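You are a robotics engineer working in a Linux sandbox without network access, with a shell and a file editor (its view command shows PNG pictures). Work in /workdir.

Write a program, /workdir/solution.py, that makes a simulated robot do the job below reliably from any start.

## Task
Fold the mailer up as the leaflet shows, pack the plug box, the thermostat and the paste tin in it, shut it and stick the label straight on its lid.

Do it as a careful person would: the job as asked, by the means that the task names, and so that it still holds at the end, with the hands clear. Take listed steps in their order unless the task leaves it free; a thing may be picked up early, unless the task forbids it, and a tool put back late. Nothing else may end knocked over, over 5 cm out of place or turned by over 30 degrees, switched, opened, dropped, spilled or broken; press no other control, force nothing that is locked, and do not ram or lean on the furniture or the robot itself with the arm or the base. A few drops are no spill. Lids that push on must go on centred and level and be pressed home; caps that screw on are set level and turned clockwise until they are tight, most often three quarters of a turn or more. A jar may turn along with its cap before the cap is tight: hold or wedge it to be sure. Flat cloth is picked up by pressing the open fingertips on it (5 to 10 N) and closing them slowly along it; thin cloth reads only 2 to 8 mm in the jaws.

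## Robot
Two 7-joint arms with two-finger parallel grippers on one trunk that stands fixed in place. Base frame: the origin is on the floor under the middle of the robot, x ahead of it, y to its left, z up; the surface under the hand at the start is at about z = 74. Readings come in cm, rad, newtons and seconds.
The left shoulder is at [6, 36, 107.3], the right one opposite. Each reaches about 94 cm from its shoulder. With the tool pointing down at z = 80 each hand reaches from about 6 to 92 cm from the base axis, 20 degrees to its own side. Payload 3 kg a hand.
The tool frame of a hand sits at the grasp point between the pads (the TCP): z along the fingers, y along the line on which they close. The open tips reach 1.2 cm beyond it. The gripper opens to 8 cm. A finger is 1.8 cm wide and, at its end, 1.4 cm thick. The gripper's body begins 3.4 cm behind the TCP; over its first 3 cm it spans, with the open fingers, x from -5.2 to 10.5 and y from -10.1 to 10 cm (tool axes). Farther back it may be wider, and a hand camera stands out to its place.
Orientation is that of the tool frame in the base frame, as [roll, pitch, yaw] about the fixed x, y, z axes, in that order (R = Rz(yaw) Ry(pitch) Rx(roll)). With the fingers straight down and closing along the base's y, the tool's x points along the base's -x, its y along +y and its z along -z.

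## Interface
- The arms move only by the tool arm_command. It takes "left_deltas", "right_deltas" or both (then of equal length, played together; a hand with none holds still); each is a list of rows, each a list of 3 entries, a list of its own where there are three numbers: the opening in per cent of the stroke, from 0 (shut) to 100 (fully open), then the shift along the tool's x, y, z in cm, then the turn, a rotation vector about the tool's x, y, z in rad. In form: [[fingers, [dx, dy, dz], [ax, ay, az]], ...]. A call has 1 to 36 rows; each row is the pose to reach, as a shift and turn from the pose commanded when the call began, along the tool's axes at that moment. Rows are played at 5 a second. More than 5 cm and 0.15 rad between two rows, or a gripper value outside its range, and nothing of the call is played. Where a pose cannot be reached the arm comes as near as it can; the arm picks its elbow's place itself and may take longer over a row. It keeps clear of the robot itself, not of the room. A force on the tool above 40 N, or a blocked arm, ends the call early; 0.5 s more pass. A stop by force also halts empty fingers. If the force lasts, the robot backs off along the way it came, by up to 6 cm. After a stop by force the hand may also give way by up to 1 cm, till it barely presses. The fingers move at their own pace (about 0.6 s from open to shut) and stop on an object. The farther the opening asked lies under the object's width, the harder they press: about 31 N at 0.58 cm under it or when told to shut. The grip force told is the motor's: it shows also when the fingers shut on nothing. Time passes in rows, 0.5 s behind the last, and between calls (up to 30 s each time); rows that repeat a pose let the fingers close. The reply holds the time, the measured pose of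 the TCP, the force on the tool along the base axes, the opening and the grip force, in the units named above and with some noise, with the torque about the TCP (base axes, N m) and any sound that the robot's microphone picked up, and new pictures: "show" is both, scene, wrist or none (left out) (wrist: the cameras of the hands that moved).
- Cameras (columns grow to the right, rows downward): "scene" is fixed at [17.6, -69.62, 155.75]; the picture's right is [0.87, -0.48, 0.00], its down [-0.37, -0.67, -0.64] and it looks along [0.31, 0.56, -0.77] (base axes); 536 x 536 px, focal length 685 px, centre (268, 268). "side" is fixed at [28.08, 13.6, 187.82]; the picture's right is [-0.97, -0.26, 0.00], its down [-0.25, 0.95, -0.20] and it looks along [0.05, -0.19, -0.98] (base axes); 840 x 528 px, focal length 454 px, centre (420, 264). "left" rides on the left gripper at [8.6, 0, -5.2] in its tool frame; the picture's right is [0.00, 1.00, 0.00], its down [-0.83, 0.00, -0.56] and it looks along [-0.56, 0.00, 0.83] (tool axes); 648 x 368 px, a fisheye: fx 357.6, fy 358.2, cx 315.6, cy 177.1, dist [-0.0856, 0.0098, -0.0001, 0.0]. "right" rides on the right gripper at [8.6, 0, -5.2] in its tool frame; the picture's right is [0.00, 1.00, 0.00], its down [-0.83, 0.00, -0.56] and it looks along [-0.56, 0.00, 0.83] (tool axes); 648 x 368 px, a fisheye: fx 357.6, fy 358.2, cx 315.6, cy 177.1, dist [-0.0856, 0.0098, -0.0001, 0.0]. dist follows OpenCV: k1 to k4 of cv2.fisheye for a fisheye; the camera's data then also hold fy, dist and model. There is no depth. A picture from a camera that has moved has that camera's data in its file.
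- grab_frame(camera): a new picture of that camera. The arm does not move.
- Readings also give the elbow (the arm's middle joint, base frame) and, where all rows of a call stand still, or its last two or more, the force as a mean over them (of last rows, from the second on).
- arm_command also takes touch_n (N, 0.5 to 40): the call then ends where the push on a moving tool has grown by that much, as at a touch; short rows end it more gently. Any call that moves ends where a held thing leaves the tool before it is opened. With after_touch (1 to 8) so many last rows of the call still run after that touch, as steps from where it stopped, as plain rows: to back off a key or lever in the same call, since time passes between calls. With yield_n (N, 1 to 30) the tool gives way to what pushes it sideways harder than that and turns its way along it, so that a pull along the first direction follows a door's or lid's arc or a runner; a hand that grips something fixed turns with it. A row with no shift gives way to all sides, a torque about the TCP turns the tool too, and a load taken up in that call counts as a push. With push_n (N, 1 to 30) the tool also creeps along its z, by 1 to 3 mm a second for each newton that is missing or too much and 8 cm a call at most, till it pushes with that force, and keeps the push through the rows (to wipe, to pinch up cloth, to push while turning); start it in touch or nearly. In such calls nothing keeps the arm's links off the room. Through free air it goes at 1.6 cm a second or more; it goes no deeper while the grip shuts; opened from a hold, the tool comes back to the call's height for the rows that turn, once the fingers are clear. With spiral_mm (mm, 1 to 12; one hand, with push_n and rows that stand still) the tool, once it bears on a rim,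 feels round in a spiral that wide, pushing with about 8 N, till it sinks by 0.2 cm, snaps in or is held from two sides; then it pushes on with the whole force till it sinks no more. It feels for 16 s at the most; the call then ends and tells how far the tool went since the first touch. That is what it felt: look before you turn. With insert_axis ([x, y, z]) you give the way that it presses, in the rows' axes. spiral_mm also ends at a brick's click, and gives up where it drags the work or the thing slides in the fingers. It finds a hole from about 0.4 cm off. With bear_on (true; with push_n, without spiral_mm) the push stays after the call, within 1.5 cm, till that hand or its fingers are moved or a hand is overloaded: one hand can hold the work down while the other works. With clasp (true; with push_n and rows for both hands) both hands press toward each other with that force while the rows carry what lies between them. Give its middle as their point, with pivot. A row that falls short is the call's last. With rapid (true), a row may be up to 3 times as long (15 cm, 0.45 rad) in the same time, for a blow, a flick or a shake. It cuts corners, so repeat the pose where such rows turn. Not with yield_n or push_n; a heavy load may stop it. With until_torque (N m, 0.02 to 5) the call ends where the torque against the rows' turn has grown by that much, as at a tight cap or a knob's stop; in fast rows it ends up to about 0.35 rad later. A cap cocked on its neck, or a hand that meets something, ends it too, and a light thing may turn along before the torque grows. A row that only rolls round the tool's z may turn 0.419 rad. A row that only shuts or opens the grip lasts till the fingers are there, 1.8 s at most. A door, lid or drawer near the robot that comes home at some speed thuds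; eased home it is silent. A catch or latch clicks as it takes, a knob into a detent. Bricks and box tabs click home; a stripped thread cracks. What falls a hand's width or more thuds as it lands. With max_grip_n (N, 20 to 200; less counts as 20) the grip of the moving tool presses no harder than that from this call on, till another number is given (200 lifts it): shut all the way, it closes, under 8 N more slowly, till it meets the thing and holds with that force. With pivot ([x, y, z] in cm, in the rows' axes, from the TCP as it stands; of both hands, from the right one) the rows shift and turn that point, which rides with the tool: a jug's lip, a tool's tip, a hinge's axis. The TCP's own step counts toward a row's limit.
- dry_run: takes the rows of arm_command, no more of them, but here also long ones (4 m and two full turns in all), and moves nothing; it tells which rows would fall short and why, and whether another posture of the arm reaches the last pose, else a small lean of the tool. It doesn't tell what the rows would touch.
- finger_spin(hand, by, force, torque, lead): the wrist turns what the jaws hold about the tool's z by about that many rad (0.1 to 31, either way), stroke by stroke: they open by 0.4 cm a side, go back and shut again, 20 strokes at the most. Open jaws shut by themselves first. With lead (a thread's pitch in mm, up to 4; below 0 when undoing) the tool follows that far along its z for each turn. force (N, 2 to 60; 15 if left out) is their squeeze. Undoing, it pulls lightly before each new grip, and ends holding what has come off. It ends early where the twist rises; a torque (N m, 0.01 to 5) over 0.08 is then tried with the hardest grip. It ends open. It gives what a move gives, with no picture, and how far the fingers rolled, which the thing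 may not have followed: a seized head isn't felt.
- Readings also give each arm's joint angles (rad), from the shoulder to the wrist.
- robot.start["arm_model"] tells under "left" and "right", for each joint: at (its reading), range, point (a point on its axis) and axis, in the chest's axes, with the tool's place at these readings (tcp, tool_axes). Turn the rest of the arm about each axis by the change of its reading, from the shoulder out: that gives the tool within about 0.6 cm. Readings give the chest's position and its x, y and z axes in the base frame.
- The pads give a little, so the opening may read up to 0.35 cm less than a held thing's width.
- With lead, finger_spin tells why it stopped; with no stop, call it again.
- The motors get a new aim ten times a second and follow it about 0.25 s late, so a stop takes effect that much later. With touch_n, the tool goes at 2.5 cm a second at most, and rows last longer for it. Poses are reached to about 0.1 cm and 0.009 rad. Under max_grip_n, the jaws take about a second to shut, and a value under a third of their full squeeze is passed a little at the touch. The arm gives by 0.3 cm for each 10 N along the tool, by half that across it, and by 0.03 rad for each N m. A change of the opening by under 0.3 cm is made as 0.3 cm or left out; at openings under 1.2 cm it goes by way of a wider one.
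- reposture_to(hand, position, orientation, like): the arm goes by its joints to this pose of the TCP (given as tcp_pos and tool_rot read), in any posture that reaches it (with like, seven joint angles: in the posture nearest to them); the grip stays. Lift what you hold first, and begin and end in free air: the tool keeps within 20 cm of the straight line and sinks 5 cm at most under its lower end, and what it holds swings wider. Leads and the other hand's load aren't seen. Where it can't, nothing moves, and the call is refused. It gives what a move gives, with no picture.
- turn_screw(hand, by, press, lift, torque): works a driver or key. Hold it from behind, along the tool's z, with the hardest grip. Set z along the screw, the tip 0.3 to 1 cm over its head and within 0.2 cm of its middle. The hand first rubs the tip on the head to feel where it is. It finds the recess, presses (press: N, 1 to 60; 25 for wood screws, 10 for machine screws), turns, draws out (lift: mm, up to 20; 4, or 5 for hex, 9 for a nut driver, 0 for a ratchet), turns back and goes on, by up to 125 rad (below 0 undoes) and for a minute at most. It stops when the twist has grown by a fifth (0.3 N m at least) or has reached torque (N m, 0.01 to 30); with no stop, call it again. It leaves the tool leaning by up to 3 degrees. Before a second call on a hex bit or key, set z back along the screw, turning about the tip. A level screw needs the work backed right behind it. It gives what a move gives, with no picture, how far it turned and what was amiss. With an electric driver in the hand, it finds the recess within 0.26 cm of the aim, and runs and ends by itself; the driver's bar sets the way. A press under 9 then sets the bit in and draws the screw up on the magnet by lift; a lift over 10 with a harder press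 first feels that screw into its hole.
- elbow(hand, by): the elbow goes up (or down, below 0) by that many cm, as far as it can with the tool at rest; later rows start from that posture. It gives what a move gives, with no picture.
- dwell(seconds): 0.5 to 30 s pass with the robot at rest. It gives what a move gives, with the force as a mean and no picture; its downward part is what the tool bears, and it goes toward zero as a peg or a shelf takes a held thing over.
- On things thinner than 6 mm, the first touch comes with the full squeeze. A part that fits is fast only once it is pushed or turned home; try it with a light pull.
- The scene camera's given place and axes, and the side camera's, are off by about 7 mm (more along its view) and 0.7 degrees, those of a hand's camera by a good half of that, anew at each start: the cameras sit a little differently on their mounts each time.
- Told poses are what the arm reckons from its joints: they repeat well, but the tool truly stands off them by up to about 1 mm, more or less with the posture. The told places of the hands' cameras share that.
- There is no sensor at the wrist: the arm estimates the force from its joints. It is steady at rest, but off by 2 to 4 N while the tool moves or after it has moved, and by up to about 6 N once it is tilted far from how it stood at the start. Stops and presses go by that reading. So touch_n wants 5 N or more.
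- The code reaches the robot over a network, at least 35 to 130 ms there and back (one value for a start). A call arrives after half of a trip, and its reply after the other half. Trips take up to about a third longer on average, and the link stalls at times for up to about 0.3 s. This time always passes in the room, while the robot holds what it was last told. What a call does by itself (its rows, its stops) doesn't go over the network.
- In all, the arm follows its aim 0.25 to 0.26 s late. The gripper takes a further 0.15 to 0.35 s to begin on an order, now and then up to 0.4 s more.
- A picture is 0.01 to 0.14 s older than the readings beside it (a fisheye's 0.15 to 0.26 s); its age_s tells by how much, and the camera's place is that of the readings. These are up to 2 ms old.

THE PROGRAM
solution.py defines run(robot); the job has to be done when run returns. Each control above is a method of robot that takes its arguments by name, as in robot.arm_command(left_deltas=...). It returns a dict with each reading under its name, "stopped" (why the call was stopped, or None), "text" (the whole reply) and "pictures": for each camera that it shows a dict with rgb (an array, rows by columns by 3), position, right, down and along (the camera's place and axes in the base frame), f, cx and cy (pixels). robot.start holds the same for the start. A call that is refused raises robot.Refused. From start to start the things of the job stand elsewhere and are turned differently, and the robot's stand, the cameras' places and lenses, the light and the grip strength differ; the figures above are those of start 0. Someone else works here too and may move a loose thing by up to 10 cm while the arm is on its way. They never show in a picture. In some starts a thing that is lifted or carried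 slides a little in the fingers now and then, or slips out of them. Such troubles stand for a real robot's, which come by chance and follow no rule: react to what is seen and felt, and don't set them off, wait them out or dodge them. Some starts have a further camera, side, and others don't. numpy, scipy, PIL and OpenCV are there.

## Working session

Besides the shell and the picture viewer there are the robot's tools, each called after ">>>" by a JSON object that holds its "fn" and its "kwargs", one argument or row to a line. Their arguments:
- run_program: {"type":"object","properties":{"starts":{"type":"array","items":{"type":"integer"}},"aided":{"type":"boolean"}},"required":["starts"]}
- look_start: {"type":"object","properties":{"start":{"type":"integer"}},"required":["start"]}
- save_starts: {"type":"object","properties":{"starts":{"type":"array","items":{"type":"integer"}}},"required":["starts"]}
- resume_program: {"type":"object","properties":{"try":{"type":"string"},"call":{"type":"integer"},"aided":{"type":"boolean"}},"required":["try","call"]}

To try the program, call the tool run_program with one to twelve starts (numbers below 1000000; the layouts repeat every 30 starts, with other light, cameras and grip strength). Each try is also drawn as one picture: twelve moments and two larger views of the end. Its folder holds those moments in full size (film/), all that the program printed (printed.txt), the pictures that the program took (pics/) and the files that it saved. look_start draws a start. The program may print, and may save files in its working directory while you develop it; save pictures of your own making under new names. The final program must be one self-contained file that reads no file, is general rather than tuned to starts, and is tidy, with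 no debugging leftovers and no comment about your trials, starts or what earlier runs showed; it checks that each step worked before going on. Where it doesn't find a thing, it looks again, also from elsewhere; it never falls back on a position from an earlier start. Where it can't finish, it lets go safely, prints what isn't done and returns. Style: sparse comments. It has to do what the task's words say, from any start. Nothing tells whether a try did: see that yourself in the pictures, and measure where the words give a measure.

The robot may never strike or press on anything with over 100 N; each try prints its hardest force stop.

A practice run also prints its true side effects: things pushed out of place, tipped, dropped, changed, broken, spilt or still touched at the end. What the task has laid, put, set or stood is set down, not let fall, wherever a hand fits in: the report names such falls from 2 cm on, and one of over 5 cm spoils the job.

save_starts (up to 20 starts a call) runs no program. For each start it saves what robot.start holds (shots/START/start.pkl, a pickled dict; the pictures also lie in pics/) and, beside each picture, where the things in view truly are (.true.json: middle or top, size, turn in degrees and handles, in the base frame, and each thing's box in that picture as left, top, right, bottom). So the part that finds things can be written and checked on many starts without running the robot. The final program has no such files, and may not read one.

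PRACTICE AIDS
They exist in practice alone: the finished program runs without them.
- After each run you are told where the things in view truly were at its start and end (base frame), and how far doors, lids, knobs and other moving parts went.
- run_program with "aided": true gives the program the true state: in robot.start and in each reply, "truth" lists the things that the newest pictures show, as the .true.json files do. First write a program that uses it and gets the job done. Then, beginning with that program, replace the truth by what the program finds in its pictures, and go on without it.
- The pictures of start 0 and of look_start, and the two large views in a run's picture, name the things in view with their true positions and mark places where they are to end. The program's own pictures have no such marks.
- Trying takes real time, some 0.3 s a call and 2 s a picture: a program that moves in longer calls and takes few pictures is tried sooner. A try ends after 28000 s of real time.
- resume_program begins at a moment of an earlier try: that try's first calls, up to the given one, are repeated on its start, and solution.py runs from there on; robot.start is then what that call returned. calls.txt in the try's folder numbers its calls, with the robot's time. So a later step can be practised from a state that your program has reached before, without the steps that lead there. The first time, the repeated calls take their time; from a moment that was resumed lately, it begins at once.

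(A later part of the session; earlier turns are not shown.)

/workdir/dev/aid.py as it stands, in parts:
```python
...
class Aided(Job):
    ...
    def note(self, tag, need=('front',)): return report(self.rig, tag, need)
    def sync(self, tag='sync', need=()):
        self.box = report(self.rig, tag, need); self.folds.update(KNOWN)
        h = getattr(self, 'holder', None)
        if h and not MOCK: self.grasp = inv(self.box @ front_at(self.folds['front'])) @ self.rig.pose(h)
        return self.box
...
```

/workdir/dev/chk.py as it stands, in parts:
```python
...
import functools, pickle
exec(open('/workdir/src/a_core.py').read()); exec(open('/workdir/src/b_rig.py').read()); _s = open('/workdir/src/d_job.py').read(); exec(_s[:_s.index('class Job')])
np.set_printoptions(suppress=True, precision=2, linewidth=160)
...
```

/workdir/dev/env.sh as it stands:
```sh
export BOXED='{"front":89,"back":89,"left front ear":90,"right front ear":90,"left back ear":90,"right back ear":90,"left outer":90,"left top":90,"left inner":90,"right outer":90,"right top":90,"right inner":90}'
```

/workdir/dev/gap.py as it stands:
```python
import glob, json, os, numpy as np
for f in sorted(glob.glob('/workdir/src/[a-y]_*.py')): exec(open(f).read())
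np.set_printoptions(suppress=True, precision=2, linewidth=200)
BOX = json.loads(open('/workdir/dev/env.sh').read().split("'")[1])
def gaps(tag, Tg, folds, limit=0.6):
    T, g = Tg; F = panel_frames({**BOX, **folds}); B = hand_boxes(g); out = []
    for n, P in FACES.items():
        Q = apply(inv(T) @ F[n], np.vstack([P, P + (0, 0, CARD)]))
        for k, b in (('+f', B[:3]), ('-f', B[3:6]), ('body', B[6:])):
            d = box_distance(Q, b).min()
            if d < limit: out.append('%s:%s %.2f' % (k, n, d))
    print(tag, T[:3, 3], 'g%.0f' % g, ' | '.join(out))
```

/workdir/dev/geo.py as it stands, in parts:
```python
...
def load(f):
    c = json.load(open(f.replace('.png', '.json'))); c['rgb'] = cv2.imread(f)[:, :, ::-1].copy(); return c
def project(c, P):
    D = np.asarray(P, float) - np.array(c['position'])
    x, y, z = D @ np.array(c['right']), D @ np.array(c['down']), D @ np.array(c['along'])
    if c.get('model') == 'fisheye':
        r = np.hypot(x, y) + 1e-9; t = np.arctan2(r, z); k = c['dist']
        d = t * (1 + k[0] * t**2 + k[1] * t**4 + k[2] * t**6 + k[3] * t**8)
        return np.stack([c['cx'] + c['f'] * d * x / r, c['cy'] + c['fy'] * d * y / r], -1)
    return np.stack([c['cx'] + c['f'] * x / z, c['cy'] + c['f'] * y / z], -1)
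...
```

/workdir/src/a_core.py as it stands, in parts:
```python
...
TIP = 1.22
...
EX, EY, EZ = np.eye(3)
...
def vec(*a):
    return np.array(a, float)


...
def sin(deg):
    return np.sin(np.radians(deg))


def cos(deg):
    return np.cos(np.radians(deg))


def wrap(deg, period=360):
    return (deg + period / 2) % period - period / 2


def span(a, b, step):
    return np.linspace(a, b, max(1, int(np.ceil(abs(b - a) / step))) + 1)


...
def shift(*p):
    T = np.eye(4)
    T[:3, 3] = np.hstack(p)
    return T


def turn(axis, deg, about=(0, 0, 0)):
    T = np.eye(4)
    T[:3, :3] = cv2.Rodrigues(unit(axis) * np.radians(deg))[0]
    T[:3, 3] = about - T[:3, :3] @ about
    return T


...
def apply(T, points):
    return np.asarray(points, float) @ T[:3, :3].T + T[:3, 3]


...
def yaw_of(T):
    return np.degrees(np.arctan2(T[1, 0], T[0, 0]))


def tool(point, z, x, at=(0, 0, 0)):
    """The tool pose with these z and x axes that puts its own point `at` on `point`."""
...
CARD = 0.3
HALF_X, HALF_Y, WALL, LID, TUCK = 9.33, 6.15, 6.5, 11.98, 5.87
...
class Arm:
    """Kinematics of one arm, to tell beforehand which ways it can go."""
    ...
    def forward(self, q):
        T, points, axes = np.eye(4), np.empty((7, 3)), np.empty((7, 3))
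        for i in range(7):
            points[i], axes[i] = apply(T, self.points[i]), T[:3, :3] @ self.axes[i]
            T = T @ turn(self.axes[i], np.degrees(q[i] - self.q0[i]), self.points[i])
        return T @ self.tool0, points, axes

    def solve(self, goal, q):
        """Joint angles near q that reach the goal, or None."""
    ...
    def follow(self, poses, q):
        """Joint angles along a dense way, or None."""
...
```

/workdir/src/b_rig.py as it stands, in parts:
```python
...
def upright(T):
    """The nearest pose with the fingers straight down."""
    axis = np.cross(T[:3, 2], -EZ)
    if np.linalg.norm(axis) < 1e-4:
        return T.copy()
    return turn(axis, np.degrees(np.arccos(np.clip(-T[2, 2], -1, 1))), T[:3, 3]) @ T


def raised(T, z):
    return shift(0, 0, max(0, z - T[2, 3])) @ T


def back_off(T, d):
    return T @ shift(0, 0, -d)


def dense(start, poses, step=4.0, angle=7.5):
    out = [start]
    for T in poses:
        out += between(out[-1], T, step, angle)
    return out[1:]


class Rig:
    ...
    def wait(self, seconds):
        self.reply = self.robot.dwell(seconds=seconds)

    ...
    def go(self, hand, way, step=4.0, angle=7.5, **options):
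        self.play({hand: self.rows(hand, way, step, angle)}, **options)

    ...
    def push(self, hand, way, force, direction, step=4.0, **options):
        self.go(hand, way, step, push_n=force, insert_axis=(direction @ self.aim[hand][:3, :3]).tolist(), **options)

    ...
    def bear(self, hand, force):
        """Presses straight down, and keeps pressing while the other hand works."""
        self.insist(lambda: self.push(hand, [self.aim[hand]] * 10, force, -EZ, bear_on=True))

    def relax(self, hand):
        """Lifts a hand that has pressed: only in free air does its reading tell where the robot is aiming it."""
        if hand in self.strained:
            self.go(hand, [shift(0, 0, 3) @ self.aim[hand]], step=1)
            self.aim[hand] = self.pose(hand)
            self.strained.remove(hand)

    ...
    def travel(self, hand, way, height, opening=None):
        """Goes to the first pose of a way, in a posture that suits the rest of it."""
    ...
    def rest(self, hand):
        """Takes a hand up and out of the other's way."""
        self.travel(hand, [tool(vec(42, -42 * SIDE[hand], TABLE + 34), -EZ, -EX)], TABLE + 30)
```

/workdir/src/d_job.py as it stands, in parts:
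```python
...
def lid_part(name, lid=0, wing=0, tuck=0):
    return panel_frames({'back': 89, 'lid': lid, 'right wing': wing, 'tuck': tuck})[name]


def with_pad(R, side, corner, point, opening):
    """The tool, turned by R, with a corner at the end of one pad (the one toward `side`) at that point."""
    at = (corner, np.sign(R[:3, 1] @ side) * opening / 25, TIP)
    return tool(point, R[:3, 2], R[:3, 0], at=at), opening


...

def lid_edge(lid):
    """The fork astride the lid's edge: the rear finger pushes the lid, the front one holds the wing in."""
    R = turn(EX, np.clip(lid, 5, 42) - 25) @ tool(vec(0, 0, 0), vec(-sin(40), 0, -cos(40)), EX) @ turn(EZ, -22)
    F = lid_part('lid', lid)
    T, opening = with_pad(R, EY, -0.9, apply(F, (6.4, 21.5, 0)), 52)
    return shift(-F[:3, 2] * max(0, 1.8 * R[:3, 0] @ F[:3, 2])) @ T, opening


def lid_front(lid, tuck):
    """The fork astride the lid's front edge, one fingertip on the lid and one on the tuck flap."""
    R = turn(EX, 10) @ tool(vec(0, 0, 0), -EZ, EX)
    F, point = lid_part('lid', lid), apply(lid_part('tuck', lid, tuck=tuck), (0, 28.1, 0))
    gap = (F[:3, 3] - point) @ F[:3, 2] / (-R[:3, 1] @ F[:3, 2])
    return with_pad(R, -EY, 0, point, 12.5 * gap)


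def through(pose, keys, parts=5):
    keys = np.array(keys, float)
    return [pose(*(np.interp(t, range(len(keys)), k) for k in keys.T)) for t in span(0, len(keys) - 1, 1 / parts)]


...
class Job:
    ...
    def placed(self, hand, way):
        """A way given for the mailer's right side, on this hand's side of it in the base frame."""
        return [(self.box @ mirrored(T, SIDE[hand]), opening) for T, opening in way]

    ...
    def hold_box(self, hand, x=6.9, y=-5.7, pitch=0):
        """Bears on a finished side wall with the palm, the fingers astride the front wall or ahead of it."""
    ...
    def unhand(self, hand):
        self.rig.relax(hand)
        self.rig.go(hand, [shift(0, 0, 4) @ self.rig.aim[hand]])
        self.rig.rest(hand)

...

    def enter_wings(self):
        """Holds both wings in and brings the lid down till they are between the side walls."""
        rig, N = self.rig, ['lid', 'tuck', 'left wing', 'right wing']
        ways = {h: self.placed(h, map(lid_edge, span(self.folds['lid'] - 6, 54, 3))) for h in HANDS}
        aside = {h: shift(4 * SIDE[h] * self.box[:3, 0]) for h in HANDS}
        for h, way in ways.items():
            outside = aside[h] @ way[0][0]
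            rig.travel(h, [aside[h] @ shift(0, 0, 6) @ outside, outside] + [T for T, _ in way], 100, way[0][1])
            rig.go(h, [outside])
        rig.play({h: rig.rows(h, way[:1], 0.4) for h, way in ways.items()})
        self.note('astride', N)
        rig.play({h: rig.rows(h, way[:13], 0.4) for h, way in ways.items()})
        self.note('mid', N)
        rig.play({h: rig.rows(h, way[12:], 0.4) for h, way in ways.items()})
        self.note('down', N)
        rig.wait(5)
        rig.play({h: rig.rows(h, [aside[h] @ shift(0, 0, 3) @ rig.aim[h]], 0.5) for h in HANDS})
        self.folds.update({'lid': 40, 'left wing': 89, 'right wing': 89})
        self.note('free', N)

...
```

>>> {"fn": "resume_program", "kwargs": {
  "try": "076_start15",
  "call": 340,
  "aided": true
}}

```text
start 15: the program ran to its end; ended at 835 s after 109 calls; force stops 0; side effects: order box lid is still touched; picture: runs/077_start15/film.png
truly, at the start (base frame, cm): mailer middle [54.0, -5.3, 74.1], turned -83.0 degrees; plug box middle [47.8, 32.7, 74.9], turned -22.0 degrees; mailer inside top [54.4, -5.3, 74.3], turned -83.0 degrees; thermostat middle [82.0, 23.6, 76.2], turned 160.0 degrees; paste tin middle [58.5, 25.8, 75.2], turned 167.0 degrees; label middle [64.7, -35.7, 81.5], turned -121.0 degrees; label feeder middle [66.9, -37.0, 77.7], turned -121.0 degrees; mailer left inner wall middle [51.6, 14.3, 74.1], turned to 0.0 degrees (shut 90.0, open 0.0); mailer right inner wall middle [56.4, -24.9, 74.1], turned to 0.0 degrees (shut 90.0, open 0.0); mailer right wall top middle [56.0, -21.4, 74.1], turned to 0.0 degrees (shut 90.0, open 0.0); mailer right outer wall middle [55.5, -17.8, 74.1], turned to 0.0 degrees (shut 90.0, open 0.0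); mailer right back ear middle [64.6, -15.9, 74.1], turned to 0.0 degrees (shut 90.0, open 0.0); mailer left wall top middle [52.1, 10.8, 74.1], turned to 0.0 degrees (shut 90.0, open 0.0); mailer left outer wall middle [52.5, 7.2, 74.1], turned to 0.0 degrees (shut 90.0, open 0.0); mailer right front ear middle [46.2, -18.1, 74.1], turned to -0.0 degrees (shut 90.0, open 0.0); mailer right lid wing middle [73.9, -13.6, 74.1], turned to 0.0 degrees (shut 90.0, open 0.0)
truly, at the end (base frame, cm): mailer middle [54.9, 7.4, 74.1], turned -91.0 degrees; mailer inside top [55.3, 7.4, 74.3], turned -91.0 degrees; thermostat middle [51.9, 5.8, 76.5], turned 160.0 degrees; paste tin middle [56.2, 4.2, 75.5], turned 166.0 degrees; label middle [64.7, -35.7, 81.5], turned -121.0 degrees; mailer tuck flap middle [47.5, 7.5, 81.5], turned to 65.5 degrees (shut 90.0, open 0.0); mailer front wall middle [48.8, 7.5, 77.4], turned to 90.9 degrees (shut 90.0, open 0.0); mailer lid middle [55.1, 7.4, 82.2], turned to 73.7 degrees (shut 90.0, open 0.0); mailer right front ear middle [51.3, -1.6, 77.2], turned to 89.6 degrees (shut 90.0, open 0.0); mailer right lid wing middle [54.2, -0.9, 79.9], turned to 88.7 degrees (shut 90.0, open 0.0); mailer left lid wing middle [54.6, 15.6, 79.9], turned to 88.7 degrees (shut 90.0, open 0.0); mailer right wall top middle [54.7, -1.6, 80.6], turned to 91.4 degrees (shut 90.0, open 0.0); mailer left wall top middle [55.1, 16.4, 80.6], turned to 91.2 degrees (shut 90.0, open 0.0); mailer right inner wall middle [54.7, -1.3, 77.4], turned to 88.0 degrees (shut 90.0, open 0.0); mailer right outer wall middle [54.7, -2.0, 77.4], turned to 89.6 degrees (shut 90.0, open 0.0); mailer left outer wall middle [55.1, 16.7, 77.4], turned to 89.6 degrees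 (shut 90.0, open 0.0)
truly, parts that move: mailer left inner wall turns from 90 (shut) to 0 (open) degrees: 0 at the start, 0 to 90.3 on the way, 88.2 at the end; mailer right inner wall turns from 90 (shut) to 0 (open) degrees: 0 at the start, 0 to 91.1 on the way, 88 at the end; mailer right wall top turns from 90 (shut) to 0 (open) degrees: 0 at the start, 0 to 91.5 on the way, 91.4 at the end; mailer right outer wall turns from 90 (shut) to 0 (open) degrees: 0 at the start, 0 to 90.4 on the way, 89.6 at the end; mailer right back ear turns from 90 (shut) to 0 (open) degrees: 0 at the start, 0 to 0 on the way, 0 at the end; mailer left wall top turns from 90 (shut) to 0 (open) degrees: 0 at the start, 0 to 91.4 on the way, 91.2 at the end; mailer left outer wall turns from 90 (shut) to 0 (open) degrees: 0 at the start, 0 to 90.4 on the way, 89.6 at the end; mailer right front ear turns from 90 (shut) to 0 (open) degrees: -0 at the start, -0 to 89.6 on the way, 89.6 at the end
2 -10.88   3.44] F[ 2 -2 24] w2.38
over: box [53.  7.] -92.3 z-0.05 t0 |lid=-3 LW=141 RI=88 | l [-1.73  2.24 15.44] F[-1 -2  0] w5.59 | r [  8.83 -10.97   3.42] F[ 3  3 24] w2.38
free: box [53.  7.] -92.3 z-0.05 t0 |lid=-1 LW=82 | l [-6.46  0.93 20.07] F[ 0 -2 -1] w5.56 | r [  8.81 -11.     3.41] F[ 4  1 25] w2.38
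bent: box [53.  7.] -92.9 z-0.05 t0 |back=86 lid=-17 tuck=34 | l [-4.62 10.05 21.35] F[ 1 -3  6] w0.29 | r [  8.89 -10.95   3.41] F[ 2  1 24] w2.38
open: box [53.  7.] -92.9 z-0.05 t0 |back=88 lid=-8 tuck=13 | l [-4.58  9.98 21.42] F[ 0 -1 -1] w7.99 | r [  8.88 -10.95   3.41] F[ 3  1 25] w2.38
65: box [53.  7.] -92.9 z-0.05 t0 |lid=-19 tuck=59 | l [-4.62 10.33 19.08] F[ 0 -2  7] w7.99 | r [  8.88 -10.96   3.41] F[ 3  1 25] w2.38
over: box [53.  7.] -92.9 z-0.05 t0 |lid=-30 tuck=139 | l [-4.62 12.29 12.9 ] F[0 0 4] w7.99 | r [  8.87 -10.97   3.41] F[ 2  1 25] w2.38
free: box [53.   7.1] -92.9 z-0.05 t0 |lid=-14 tuck=82 | l [-4.46  7.27 25.64] F[ 0  0 -1] w7.99 | r [  8.96 -10.98   3.41] F[ 2  0 24] w2.38
ready: box [52.9  7.1] -92.9 z-0.05 t0 |tuck=82 LBE=90
astride: box [52.9  7.1] -92.9 z-0.05 t0 |lid=-14 tuck=82 LW=105 RW=105 | l [-8.37  8.12 15.29] F[ 1  1 -3] w4.19 | r [ 8.46  8.03 15.32] F[0 0 1] w4.19
mid: box [50.7  7.1] -92.9 z-0.05 t0 |lid=-3 tuck=82 LW=100 RW=102 | l [-8.5   4.87 15.4 ] F[ 2  0 -2] w4.19 | r [ 8.37  4.8  15.48] F[-3 -1  0] w4.20
down: box [48.1  7.3] -92.9 z-0.05 t0 |lid=18 tuck=86 LW=101 RW=102 | l [-8.44  2.7  11.62] F[ 1  1 -2] w4.21 | r [ 8.42  2.67 11.68] F[-1  0  1] w4.21
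free: box [46.9  7.4] -92.9 z-0.05 t0 |lid=3 tuck=82 LW=82 RW=82 | l [-12.41   3.94  14.6 ] F[ 3  0 -3] w4.18 | r [12.44  3.79 14.67] F[-2 -2  0] w4.18
wings: box [46.9  7.4] -92.9 z-0.05 t0 |back=91 lid=3 tuck=82 | r [12.41  3.82 14.64] F[-2 -2  1] w4.18
50: box [51.6  7.3] -91.1 z-0.05 t0 |lid=57 tuck=82 LW=88 RW=88 | r [-0.12 -7.76 13.63] F[ 0 -1  4] w4.72
59: box [53.5  7.3] -91.7 z-0.05 t0 |lid=69 tuck=81 | r [ 0.03 -9.07 11.42] F[-4 -2  2] w5.27
69: box [54.6  7.3] -91.7 z-0.05 t0 |lid=78 tuck=81 | r [  0.07 -10.01   9.55] F[-2 -3  2] w6.59
down: box [54.9  7.4] -91.1 z-0.05 t0 |front=91 lid=86 tuck=62 | r [  0.04 -10.98   8.59] F[-1 -3  6] w7.99
off: box [54.9  7.4] -91.1 z-0.05 t0 |lid=55 tuck=70 | r [  0.01 -12.01  12.1 ] F[-1 -1  1] w4.64
pressed: box [54.9  7.4] -91.1 z-0.05 t0 |lid=86 tuck=57 | r [ -0.07 -12.     3.8 ] F[ 0 -4  9] w0.00
shut: box [54.9  7.4] -91.1 z-0.05 t0 |lid=74 tuck=66 | r [  0.05 -11.95   6.47] F[-2 -1  1] w0.00
```

```bash
cd /workdir
grep -v grab runs/077_start15/calls.txt | awk '$2>730 && $2<785' | tr '\n' ';'; head -c 1200 runs/077_start15/printed.txt
python - <<'E'
p='src/d_job.py'; s=open(p).read()
i=s.index("def lid_edge(lid):"); j=s.index("def lid_front(")
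s=s[:i]+'''def lid_back(lid):
    """The open fork with its rear fingertip on the lid."""
    R = turn(EX, min(lid + 3, 10)) @ tool(vec(0, 0, 0), -EZ, EX)
    return with_pad(R, EY, 0, apply(lid_part('lid', lid), (0, 22.3, 0)), 100)


'''+s[j:]
i=s.index("    def enter_wings(self):")
s=s[:i]+'''    def hold_rim(self, hand):
        """Bears on a side wall's outer edge with one fingertip, clear of the lid's way."""
        T = tool(vec(HALF_X + CARD / 2, -3, WALL + CARD), vec(-sin(25), 0, -cos(25)), EX, at=(-0.2, -4.7, TIP))
        way = self.placed(hand, [(shift(2, 0, 5) @ T, 100), (shift(0, 0, 0.5) @ T, 100), (shift(0, 0, -0.1) @ T, 100)])
        self.rig.travel(hand, [T for T, _ in way], 92, 100)
        self.rig.go(hand, way[:2], step=1)
        self.rig.go(hand, way[2:], step=0.1)
        self.rig.bear(hand, 20)
        self.note('rim', ['lid'])

    def shut_lid(self, hand):
        rig, N = self.rig, ['lid', 'tuck', 'left wing', 'right wing']
        lower = self.placed(hand, map(lid_back, span(self.folds['lid'] - 10, 42, 4)))
        enter = self.placed(hand, through(lid_front, [(44, 76), (51, 95), (59, 111), (69, 106)]))
        R = tool(vec(0, 0, 0), -EZ, EX)
        sink = self.placed(hand, [with_pad(R, EY, 0, vec(0, 1, z), 100) for z in (8.9, 7.0)])
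        rig.travel(hand, [back_off(lower[0][0], 5)] + [T for T, _ in lower + enter + sink], 103, 100)
        rig.go(hand, lower, step=0.6)
        self.note('42', N)
        rig.go(hand, enter[:6], step=0.3)
        self.note('51', N)
        rig.go(hand, enter[5:11], step=0.3)
        self.note('59', N)
        rig.go(hand, enter[10:], step=0.3)
        self.note('69', N)
        rig.go(hand, sink, step=0.2)
        self.note('down', N)
        rig.go(hand, self.placed(hand, [(shift(0, -3, 12) @ R, 100), (shift(0, -4, 12) @ R, 0)]), step=1)
        self.note('off', N)
        rig.go(hand, self.placed(hand, [(shift(0, -4, 8.2) @ R, 0)]), step=0.3)
        rig.push(hand, [rig.aim[hand]] * 25, 12, -EZ)
        self.note('pressed', N)
        rig.relax(hand)
        rig.wait(5)
        self.note('shut', N)
'''
open(p,'w').write(s)
E
cat > dev/h10.py <<'E'

def run(robot):
    J = Aided(robot); rig = J.rig; J.holder = None
    J.sync('resume', ['lid'])
    J.hold_rim('left'); J.sync('held', ['lid'])
    J.shut_lid('right'); rig.rest('right'); J.unhand('left'); J.sync('end', ['lid', 'tuck'])
E
python - <<'E'
exec(open('/workdir/dev/gap.py').read())
T = tool(vec(HALF_X + CARD / 2, -3, WALL + CARD), vec(-sin(25), 0, -cos(25)), EX, at=(-0.2, -4.7, TIP))
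for l in (-14,10,25,40,60,90): gaps('rim %d'%l,(T,100),{'lid':l,'tuck':82,'right wing':82 if l<25 else 88})
for l in (-14,0,10,25,42): gaps('back %d'%l,lid_back(l),{'lid':l,'tuck':82,'right wing':82,'left wing':82})
E
. dev/env.sh; PARKED=1 FOLDS=$BOXED ./mk h10 15 -93 52.6 7.1 | grep  "arms\|unreach\|ok"
```

```text
397 730.9 s dwell;398 734.5 s arm_command;399 735.5 s arm_command;401 740.2 s arm_command;402 741.4 s arm_command;403 742.1 s arm_command;404 746.5 s arm_command;409 751.9 s arm_command;410 754.2 s arm_command;411 755.2 s arm_command;412 760.4 s arm_command;413 763.3 s arm_command;414 764.3 s arm_command;415 766.9 s arm_command;417 772.5 s arm_command;419 778.4 s arm_command;423 784.3 s dwell;resume: box [52.6  7.1] -92.9 z-0.05 t0 |front=89 lid=-2 LFE=90 LO=90 LT=89 LI=90 RO=90 RT=88 RI=91 | l [ 1.48 -7.82 15.06] F[ 0  1 -1] w5.68
held: box [52.6  7.1] -92.9 z-0.05 t0 |front=89 back=89 | l [ -8.88 -10.77   3.4 ] F[ 1 -4 24] w2.38
held: box [52.6  7.1] -92.9 z-0.05 t0 | | l [ -8.88 -10.77   3.4 ] F[ 1 -4 24] w2.38
pinched: box [52.6  7.1] -92.9 z-0.05 t0 |lid=-1 LT=91 LI=88 RW=0 | l [ -8.87 -10.74   3.39] F[ 0 -5 24] w2.38 | r [12.57  6.47 15.13] F[-1 -3  1] w0.28
rolled: box [52.7  7.1] -92.9 z-0.05 t0 |lid=-0 RW=99 | l [ -8.88 -10.82   3.37] F[ 1 -4 25] w2.38 | r [ 7.51  2.17 15.24] F[-6 -1  2] w0.29
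over: box [52.7  7.1] -92.9 z-0.05 t0 |lid=-3 RW=141 | l [ -8.89 -10.81   3.37] F[ 1 -3 24] w2.38 | r [ 1.82  2.45 15.21] F[-1 -2  1] w5.60
free: box [52.7  7.1] -92.3 z-0.05 t0 |lid=-1 RW=82 | l [ -9.   -10.7    3.37] F[ 0 -2 23] w2.38 | r [ 6.5   1.01 19.85] F[ 0 -1  1] w5.59
held: box [52.7  7.1] -92.3 z-0.05 t0 |front=89 back=89 RT=90 | r [  8.86 -10.92   3.44] F[ 3 -3 24] w2.38
held: box [52.7  7.1] -92.3 z-0.05 t0 | | r [  8.86 -10.92   3.44] F[ 3 -3 24] w2.38
pinched: box [52.7  7.1] -92.3 z-0.05 t0 |lid=-0 LW=0 | l [-12.35   6.44  15.29] F[ 0  1 -2] w0.28 | r [  8rim -14 [10.18 -7.7   7.82] g100 body:right wing 0.32 | -f:right outer 0.14 | -f:right top 0.06 | -f:right inner 0.43
rim 10 [10.18 -7.7   7.82] g100 body:right wing 0.32 | -f:right outer 0.14 | -f:right top 0.06 | -f:right inner 0.43
rim 25 [10.18 -7.7   7.82] g100 -f:right outer 0.14 | -f:right top 0.06 | -f:right inner 0.43
rim 40 [10.18 -7.7   7.82] g100 -f:right outer 0.14 | -f:right top 0.06 | -f:right inner 0.43
rim 60 [10.18 -7.7   7.82] g100 -f:right wing 0.32 | -f:right outer 0.14 | -f:right top 0.06 | -f:right inner 0.43
rim 90 [10.18 -7.7   7.82] g100 -f:right wing 0.55 | -f:right outer 0.14 | -f:right top 0.06 | -f:right inner 0.43
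back -14 [ 0.    5.21 17.89] g100 -f:lid -0.16 | -f:tuck -0.04
back 0 [ 0.    2.52 17.3 ] g100 -f:lid -0.16 | -f:tuck -0.04
back 10 [ 0.    0.75 16.71] g100 -f:lid -0.04 | -f:tuck 0.09
back 25 [ 0.   -1.68 16.03] g100 -f:lid 0.02
back 42 [ 0.   -4.11 14.54] g100 -f:lid 0.04
  mock: call 6 ['run', 'shut_lid'] r:tuck -2.0 arms -1.2
  mock: call 7 ['run', 'shut_lid'] r:tuck -0.0 r:lid -0.0 arms -1.1
  mock: call 8 ['run', 'shut_lid'] r:lid -0.5 r:tuck -0.2 arms -0.9
  mock: call 9 ['run', 'shut_lid'] r:lid -0.6 r:tuck -0.2 arms -0.9
  mock: call 10 ['run', 'shut_lid'] r:lid -0.8 r:tuck -0.7 arms -0.6
  mock: call 11 ['run', 'shut_lid'] r:lid -0.8 r:tuck -0.7 arms 0.2
  mock: call 12 ['run', 'shut_lid'] r:lid 0.2 r:tuck 0.3 arms 0.0
  mock: call 13 ['run', 'shut_lid'] r:lid 0.2 r:tuck 0.3 arms 0.2
  mock: call 14 ['shut_lid', 'relax'] r:lid 0.2 r:tuck 0.3 arms 0.0
  mock: call 15 ['rest', 'travel'] r:tuck 0.3 arms 0.1
mock ok 18 calls 54 s
```

```bash
cd /workdir && sed -i "s/(0, 22.3, 0)/(2.5, 22.3, 0)/; s/(0, 28.1, 0)/(2.5, 28.1, 0)/; s/vec(0, 1, z)/vec(2.5, 1, z)/; s/shift(0, -3, 12)/shift(2.5, -3, 12)/; s/shift(0, -4, 12)/shift(2, -4, 12)/; s/shift(0, -4, 8.2)/shift(2, -4, 8.2)/" src/d_job.py && . dev/env.sh && PARKED=1 FOLDS=$BOXED ./mk h10 15 -93 52.6 7.1 | grep  "arms\|unreach\|ok"
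```

```text
  mock: call 6 ['run', 'shut_lid'] r:tuck -2.0 arms 1.3
  mock: call 7 ['run', 'shut_lid'] r:tuck -0.0 r:lid -0.0 arms 1.3
  mock: call 8 ['run', 'shut_lid'] r:lid -0.5 r:tuck -0.2 arms 1.5
  mock: call 9 ['run', 'shut_lid'] r:lid -0.6 r:tuck -0.2 arms 1.5
  mock: call 10 ['run', 'shut_lid'] r:lid -0.8 r:tuck -0.7 arms 1.7
  mock: call 11 ['run', 'shut_lid'] r:lid -0.8 r:tuck -0.7 arms 1.9
  mock: call 12 ['run', 'shut_lid'] r:lid 0.2 r:tuck 0.3 arms 1.8
  mock: call 13 ['run', 'shut_lid'] r:lid 0.2 r:tuck 0.3 arms 1.9
  mock: call 14 ['shut_lid', 'relax'] r:lid 0.2 r:tuck 0.3 arms 1.8
  mock: call 15 ['rest', 'travel'] r:tuck 0.3 arms 1.8
mock ok 18 calls 54 s
```

>>> {"fn": "resume_program", "kwargs": {
  "try": "077_start15",
  "call": 404,
  "aided": true
}}

```text
start 15: the program ran to its end; ended at 817 s after 38 calls; force stops 0; side effects: none; picture: runs/078_start15/film.png
truly, at the start (base frame, cm): mailer middle [54.0, -5.3, 74.1], turned -83.0 degrees; plug box middle [47.8, 32.7, 74.9], turned -22.0 degrees; mailer inside top [54.4, -5.3, 74.3], turned -83.0 degrees; thermostat middle [82.0, 23.6, 76.2], turned 160.0 degrees; paste tin middle [58.5, 25.8, 75.2], turned 167.0 degrees; label middle [64.7, -35.7, 81.5], turned -121.0 degrees; label feeder middle [66.9, -37.0, 77.7], turned -121.0 degrees; mailer left inner wall middle [51.6, 14.3, 74.1], turned to 0.0 degrees (shut 90.0, open 0.0); mailer right inner wall middle [56.4, -24.9, 74.1], turned to 0.0 degrees (shut 90.0, open 0.0); mailer right wall top middle [56.0, -21.4, 74.1], turned to 0.0 degrees (shut 90.0, open 0.0); mailer right outer wall middle [55.5, -17.8, 74.1], turned to 0.0 degrees (shut 90.0, open 0.0); mailer right back ear middle [64.6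, -15.9, 74.1], turned to 0.0 degrees (shut 90.0, open 0.0); mailer left wall top middle [52.1, 10.8, 74.1], turned to 0.0 degrees (shut 90.0, open 0.0); mailer left outer wall middle [52.5, 7.2, 74.1], turned to 0.0 degrees (shut 90.0, open 0.0); mailer right front ear middle [46.2, -18.1, 74.1], turned to -0.0 degrees (shut 90.0, open 0.0); mailer right lid wing middle [73.9, -13.6, 74.1], turned to 0.0 degrees (shut 90.0, open 0.0)
truly, at the end (base frame, cm): label middle [64.7, -35.7, 81.5], turned -121.0 degrees; mailer left wall top middle [53.5, 16.0, 80.6], turned to 91.4 degrees (shut 90.0, open 0.0); label feeder middle [66.9, -37.0, 77.7], turned -121.0 degrees; mailer left outer wall middle [53.5, 16.3, 77.4], turned to 89.6 degrees (shut 90.0, open 0.0); mailer left lid wing middle [53.5, 15.2, 78.1], turned to 89.1 degrees (shut 90.0, open 0.0); mailer left inner wall middle [53.5, 15.6, 77.4], turned to 87.9 degrees (shut 90.0, open 0.0)
truly, parts that move: mailer left inner wall turns from 90 (shut) to 0 (open) degrees: 0 at the start, 0 to 90.3 on the way, 87.9 at the end; mailer right inner wall turns from 90 (shut) to 0 (open) degrees: 0 at the start, 0 to 91.1 on the way, 88 at the end; mailer right wall top turns from 90 (shut) to 0 (open) degrees: 0 at the start, 0 to 91.5 on the way, 91.4 at the end; mailer right outer wall turns from 90 (shut) to 0 (open) degrees: 0 at the start, 0 to 90.4 on the way, 89.6 at the end; mailer right back ear turns from 90 (shut) to 0 (open) degrees: 0 at the start, 0 to 0 on the way, 0 at the end; mailer left wall top turns from 90 (shut) to 0 (open) degrees: 0 at the start, 0 to 91.4 on the way, 91.4 at the end; mailer left outer wall turns from 90 (shut) to 0 (open) degrees: 0 at the start, 0 to 90.4 on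 the way, 89.6 at the end; mailer right front ear turns from 90 (shut) to 0 (open) degrees: -0 at the start, -0 to -0 on the way, -0 at the end
resume: box [52.9  7.1] -92.9 z-0.05 t0 |tuck=82 LBE=90 LW=82 LO=90 LT=91 LI=88
rim: box [52.9  7.1] -92.9 z-0.05 t0 |front=90 back=89 lid=-14 RT=92 RI=88 | l [-10.08  -7.63   7.56] F[ 0 -7 19] w7.88
held: box [52.9  7.1] -92.9 z-0.05 t0 |lid=-14 | l [-10.08  -7.63   7.56] F[ 0 -7 19] w7.88
42: box [53.  7.] -93.4 z-0.05 t0 |lid=39 tuck=82 LW=87 RW=88 | l [-10.19  -7.8    7.52] F[ 1 -4 18] w7.93 | r [ 2.55 -4.16 14.42] F[-2  0  2] w8.00
51: box [52.9  7. ] -94.0 z-0.05 t0 |lid=48 tuck=100 LW=88 RW=88 | l [-10.12  -7.77   7.53] F[ 1 -4 20] w7.93 | r [ 2.56 -2.89 13.14] F[-2 -1  4] w4.76
59: box [52.9  7. ] -94.0 z-0.05 t0 |lid=56 tuck=118 LW=88 RW=88 | l [-10.12  -7.76   7.53] F[ 1 -4 19] w7.94 | r [ 2.52 -2.33 11.19] F[-2 -1  5] w4.94
69: box [52.9  7. ] -94.0 z-0.05 t0 |lid=65 tuck=110 LW=89 RW=88 | l [-10.07  -7.74   7.51] F[ 0 -4 22] w7.93 | r [ 2.51 -2.29  9.52] F[-2 -4  8] w6.66
down: box [52.9  7. ] -94.0 z-0.05 t0 |lid=86 tuck=93 LW=89 RW=89 RO=90 | l [-10.1   -7.72   7.51] F[ 0 -4 20] w7.93 | r [ 2.61 -3.03  8.18] F[-1 -4  6] w7.94
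off: box [52.9  7. ] -94.0 z-0.05 t0 |lid=74 tuck=101 LW=89 RW=89 | l [-10.1   -7.71   7.51] F[ 1 -3 19] w7.94 | r [ 2.18 -4.01 11.75] F[-2 -1  1] w5.86
pressed: box [52.9  7. ] -94.0 z-0.05 t0 |lid=92 tuck=88 LW=89 RW=89 | l [-10.07  -7.69   7.5 ] F[ 0 -3 19] w7.94 | r [ 2.16 -3.87  7.63] F[ 1 -4 11] w0.00
shut: box [52.9  7. ] -94.0 z-0.05 t0 |lid=91 tuck=88 LW=89 RW=89 | l [-10.1   -7.69   7.5 ] F[ 0 -1 19] w7.98 | r [ 2.09 -3.95 10.18] F[ 0 -1  0] w0.00
end: box [52.9  7. ] -94.0 z-0.05 t0 |
```

```bash
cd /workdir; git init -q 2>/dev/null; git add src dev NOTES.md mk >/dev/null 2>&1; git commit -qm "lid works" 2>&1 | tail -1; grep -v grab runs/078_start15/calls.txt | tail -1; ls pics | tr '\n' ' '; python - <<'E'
import cv2, json, glob, sys
import numpy as np
sys.path.insert(0,'dev'); from geo import *
out=[]
for n in range(30):
    th={}
    for f in glob.glob(f'shots/{n}/pics/*.true.json'):
        for t in json.load(open(f))['things']: th.setdefault(t['name'],t)
    fd,lb=th.get('label feeder'),th.get('label')
    print(n, fd and (fd['centre'][:2],fd['yaw']), lb and lb['centre'], end=' ; ')
    if not lb: continue
    for cam in ('scene','right'):
        c=load(glob.glob(f'shots/{n}/pics/*_{cam}.png')[0]); p=project(c,np.array(lb['centre'])-(0,0,2)); d=np.linalg.norm(np.array(lb['centre'])-c['position']); h=int(12*c['f']/d)
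        x,y=map(int,p); H,W=c['rgb'].shape[:2]
        if x>h*.8 and y>h*.8 and x<W-h*.8 and y<H-h*.8: out.append((h,n,cam,cv2.resize(cv2.copyMakeBorder(c['rgb'][:,:,::-1],h,h,h,h,0)[y:y+2*h,x:x+2*h],(320,320),interpolation=cv2.INTER_CUBIC)))
o=sorted([x for x in out if x[2]=='scene'],key=lambda x:-x[0])[:4]+sorted([x for x in out if x[2]=='right'],key=lambda x:-x[0])[:4]; print([x[:3] for x in o])
cv2.imwrite('pics/feeder.png',np.vstack([np.hstack([x[3] for x in o[:4]]),np.hstack([x[3] for x in o[4:]])]))
E
```

```text
bash: line 193: git: command not found
438 817.0 s arm_command
a.png b.png items.png layouts.png sheet0.png sheet1.png sheet2.png 0 None [39.9, -37.1, 81.5] ; 1 None [48.5, -37.0, 81.5] ; 2 ([49.9, -24.4], -109.0) [47.5, -23.5, 81.5] ; 3 ([49.9, -28.6], -81.0) [47.3, -29.1, 81.5] ; 4 ([63.6, -30.0], -75.0) [61.1, -30.7, 81.5] ; 5 ([65.7, -24.5], -103.0) [63.1, -24.0, 81.5] ; 6 ([64.3, -37.5], -96.0) [61.7, -37.2, 81.5] ; 7 ([49.5, -33.0], -105.0) [47.0, -32.3, 81.5] ; 8 ([66.7, -36.7], -112.0) [64.3, -35.7, 81.5] ; 9 ([70.5, -22.4], -74.0) [68.0, -23.1, 81.5] ; 10 ([70.6, -18.9], -87.0) [68.0, -19.0, 81.5] ; 11 ([72.7, -28.5], -91.0) [70.1, -28.5, 81.5] ; 12 None [59.8, -26.8, 81.5] ; 13 ([73.0, -21.3], -56.0) [70.8, -22.8, 81.5] ; 14 None [47.5, -24.0, 81.5] ; 15 ([66.9, -37.0], -121.0) [64.7, -35.7, 81.5] ; 16 ([68.8, -22.2], -102.0) [66.2, -21.6, 81.5] ; 17 ([56.4, -19.3], -99.0) [53.8, -18.9, 81.5] ; 18 None [69.3, -35.1, 81.5] ; 19 None [54.5, -37.5, 81.5] ; 20 ([53.6, -36.7], -73.0) [51.1, -37.4, 81.5] ; 21 ([65.1, -28.8], -120.0) [62.8, -27.5, 81.5] ; 22 ([76.5, -24.3], -106.0) [74.0, -23.6, 81.5] ; 23 None [63.2, -25.1, 81.5] ; 24 ([66.7, -31.3], -113.0) [64.3, -30.3, 81.5] ; 25 ([64.4, -35.8], -110.0) [62.0, -34.9, 81.5] ; 26 ([60.8, -24.5], -92.0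) [58.2, -24.4, 81.5] ; 27 None [43.2, -37.1, 81.5] ; 28 None [66.5, -18.1, 81.5] ; 29 ([71.5, -15.2], -125.0) [69.4, -13.7, 81.5] ; [(97, 0, 'scene'), (91, 18, 'scene'), (87, 14, 'scene'), (86, 20, 'scene'), (134, 26, 'right'), (132, 4, 'right'), (128, 16, 'right'), (127, 11, 'right')]
```

View /workdir/pics/feeder.png

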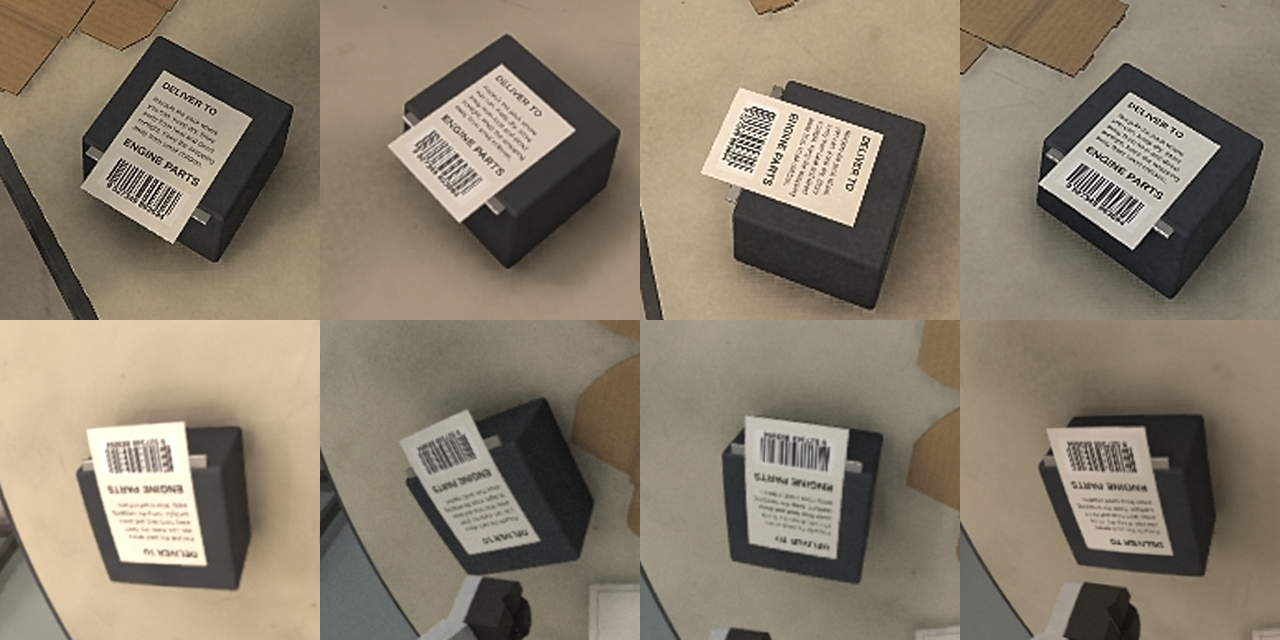

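```bash
cd /workdir && ls runs | head -8; ls runs/001*/pics runs/002*/pics runs/003*/pics | tr '\n' ' ' | cut -c1-900; mkdir -p bak && cp -r src bak/src_078
```

```text
003_start0
004_start0
005_start0
006_start15
007_start15
008_start15
009_start15
010_start15
runs/003_start0/pics: 000_left.json 000_left.png 000_right.json 000_right.png 000_scene.json 000_scene.png 000_side.json 000_side.png 002_side.json 002_side.png 003_scene.json 003_scene.png 005_right.json 005_right.png 007_right.json 007_right.png 010_right.json 010_right.png 013_right.json 013_right.png 014_scene.json 014_scene.png 015_side.json 015_side.png ls: cannot access 'runs/001*/pics': No such file or directory
ls: cannot access 'runs/002*/pics': No such file or directory
```

```bash
cd /workdir && python - <<'E'
import cv2,numpy as np
ims=[cv2.imread(f'runs/003_start0/pics/{n}_right.png') for n in ('005','007','010','013')]
cv2.imwrite('pics/a.png',np.vstack([np.hstack(ims[:2]),np.hstack(ims[2:])]))
E
```

```text
(no output)
```

View /workdir/pics/a.png

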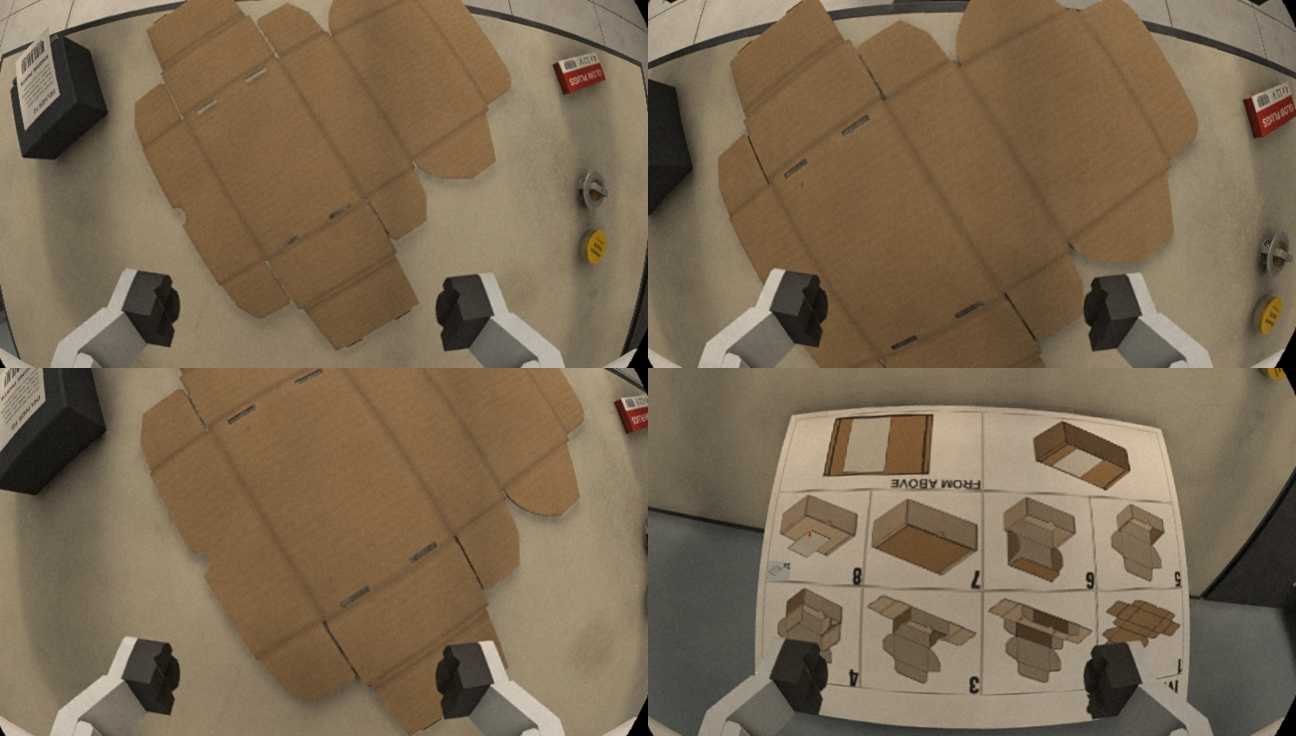

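```bash
cd /workdir && cat > dev/lab.py <<'E'
exec(open('/workdir/dev/gap.py').read())
import pickle
def things(n):
    th = {}
    for f in glob.glob(f'/workdir/shots/{n}/pics/*.true.json'):
        for t in json.load(open(f))['things']: th.setdefault(t['name'], t)
    return th
def start(n): return pickle.load(open(f'/workdir/shots/{n}/start.pkl', 'rb'))
E
python - <<'E'
exec(open('/workdir/dev/lab.py').read())
s=start(15); a=Arm(s,'right'); print(a.low,a.high,a.q0)
rng=np.random.default_rng(0)
for n in list(range(0,30,3))+[1,14,29,13]:
    s=start(n); a=Arm(s,'right'); lb=things(n)['label']; L=shift(lb['centre'])@turn(EZ,lb['yaw']); row='%d (%.0f,%.0f) %.0f:'%(n,*apply(L,(0,-5.7,0))[:2],lb['yaw']+90)
    for side in (1,-1):
        row+=' |'
        for tau in (30,45,60):
            G=L@tool(vec(0,-5.5,0),vec(0,cos(tau),-sin(tau)),side*EX)
            A=upright(raised(G,100)); T0=a.forward(a.q0)[0]; ok=None
            for sw in (0,1):
                near=wrap(yaw_of(A)-yaw_of(T0)); swing=near-360*np.sign(near)*sw
                over=[shift(t*(A[:3,3]-T0[:3,3]))@turn(EZ,t*swing,T0[:3,3])@T0 for t in span(0,1,.25)]
                q=a.follow(dense(T0,over+[back_off(G,6),G],4,6),a.q0)
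                if q is not None: ok=q; break
            if ok is None:
                sols=[q for q in (a.solve(G,a.low+(a.high-a.low)*rng.random(7)) for _ in range(12)) if q is not None]
                row+=' [%d]'%len(sols)
            else: row+=' %d:j4 %.1f j5 %.1f j6 %.1f'%(tau,*ok[-1][3:6])
    print(row)
E
```

```text
[-2.86 -1.73 -2.86  0.1  -2.86 -0.58 -3.65] [2.86 1.73 2.86 3.04 2.86 3.12 2.08] [ 0.1   0.04  0.08  2.01 -0.    1.1   0.18]
0 (35,-40) 29: | [1] [0] [2] | [1] [0] [2]
3 (42,-30) 9: | [0] [0] 60:j4 2.7 j5 -2.5 j6 0.4 | [0] [0] 60:j4 2.7 j5 2.5 j6 0.4
6 (56,-37) -6: | [0] 45:j4 2.4 j5 -2.8 j6 0.5 60:j4 2.6 j5 -0.6 j6 -0.5 | [0] [2] 60:j4 2.6 j5 -0.3 j6 -0.4
9 (63,-25) 16: | [0] [0] 60:j4 2.4 j5 0.3 j6 -0.3 | [0] [4] 60:j4 2.4 j5 0.4 j6 -0.3
12 (54,-25) -16: | 30:j4 2.5 j5 -2.4 j6 0.9 45:j4 2.4 j5 -2.3 j6 0.5 60:j4 2.4 j5 -1.9 j6 0.2 | 30:j4 2.6 j5 -2.5 j6 1.2 45:j4 2.5 j5 -2.3 j6 0.9 60:j4 2.6 j5 0.3 j6 -0.3
15 (60,-33) -31: | 30:j4 2.4 j5 -2.2 j6 0.8 45:j4 2.3 j5 -2.1 j6 0.5 60:j4 2.3 j5 -1.6 j6 0.2 | 30:j4 2.4 j5 -2.3 j6 1.2 45:j4 2.4 j5 0.7 j6 -0.4 60:j4 2.4 j5 0.5 j6 -0.1
18 (65,-39) 38: | 30:j4 2.3 j5 0.5 j6 -0.3 45:j4 2.3 j5 0.8 j6 -0.2 60:j4 2.2 j5 1.2 j6 0.2 | 30:j4 2.2 j5 2.0 j6 0.8 45:j4 2.1 j5 1.8 j6 0.5 60:j4 2.1 j5 1.3 j6 0.3
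21 (58,-25) -30: | 30:j4 2.4 j5 -2.0 j6 0.9 45:j4 2.3 j5 -1.9 j6 0.6 60:j4 2.3 j5 -1.5 j6 0.3 | 30:j4 2.3 j5 1.2 j6 -0.4 45:j4 2.4 j5 0.9 j6 -0.3 60:j4 2.4 j5 0.8 j6 -0.0
24 (59,-28) -23: | 30:j4 2.4 j5 -2.3 j6 0.8 45:j4 2.3 j5 -2.1 j6 0.4 60:j4 2.3 j5 -1.6 j6 0.1 | 30:j4 2.4 j5 -2.4 j6 1.2 45:j4 2.5 j5 0.6 j6 -0.5 60:j4 2.5 j5 0.4 j6 -0.2
27 (38,-36) -7: | [0] [0] [1] | [0] [0] [1]
1 (43,-38) 12: | [0] 45:j4 2.8 j5 -2.8 j6 0.5 [2] | [0] [0] [1]
14 (43,-21) -36: | 30:j4 2.7 j5 -1.8 j6 1.2 45:j4 2.7 j5 -1.7 j6 0.9 60:j4 2.7 j5 -1.6 j6 0.5 | 30:j4 2.6 j5 -1.7 j6 1.1 45:j4 2.7 j5 -1.7 j6 0.8 60:j4 2.7 j5 1.7 j6 0.8
29 (65,-10) -35: | 30:j4 1.9 j5 -1.4 j6 0.8 45:j4 1.9 j5 -1.2 j6 0.6 60:j4 2.0 j5 -0.8 j6 0.5 | 30:j4 1.9 j5 -1.6 j6 1.0 45:j4 1.9 j5 -1.4 j6 0.8 60:j4 1.9 j5 -1.1 j6 0.6
13 (66,-26) 34: | 30:j4 2.3 j5 2.7 j6 1.2 45:j4 2.2 j5 0.7 j6 -0.5 60:j4 2.1 j5 1.3 j6 0.0 | 30:j4 2.2 j5 2.4 j6 0.7 45:j4 2.1 j5 2.2 j6 0.4 60:j4 2.1 j5 1.5 j6 0.1
```

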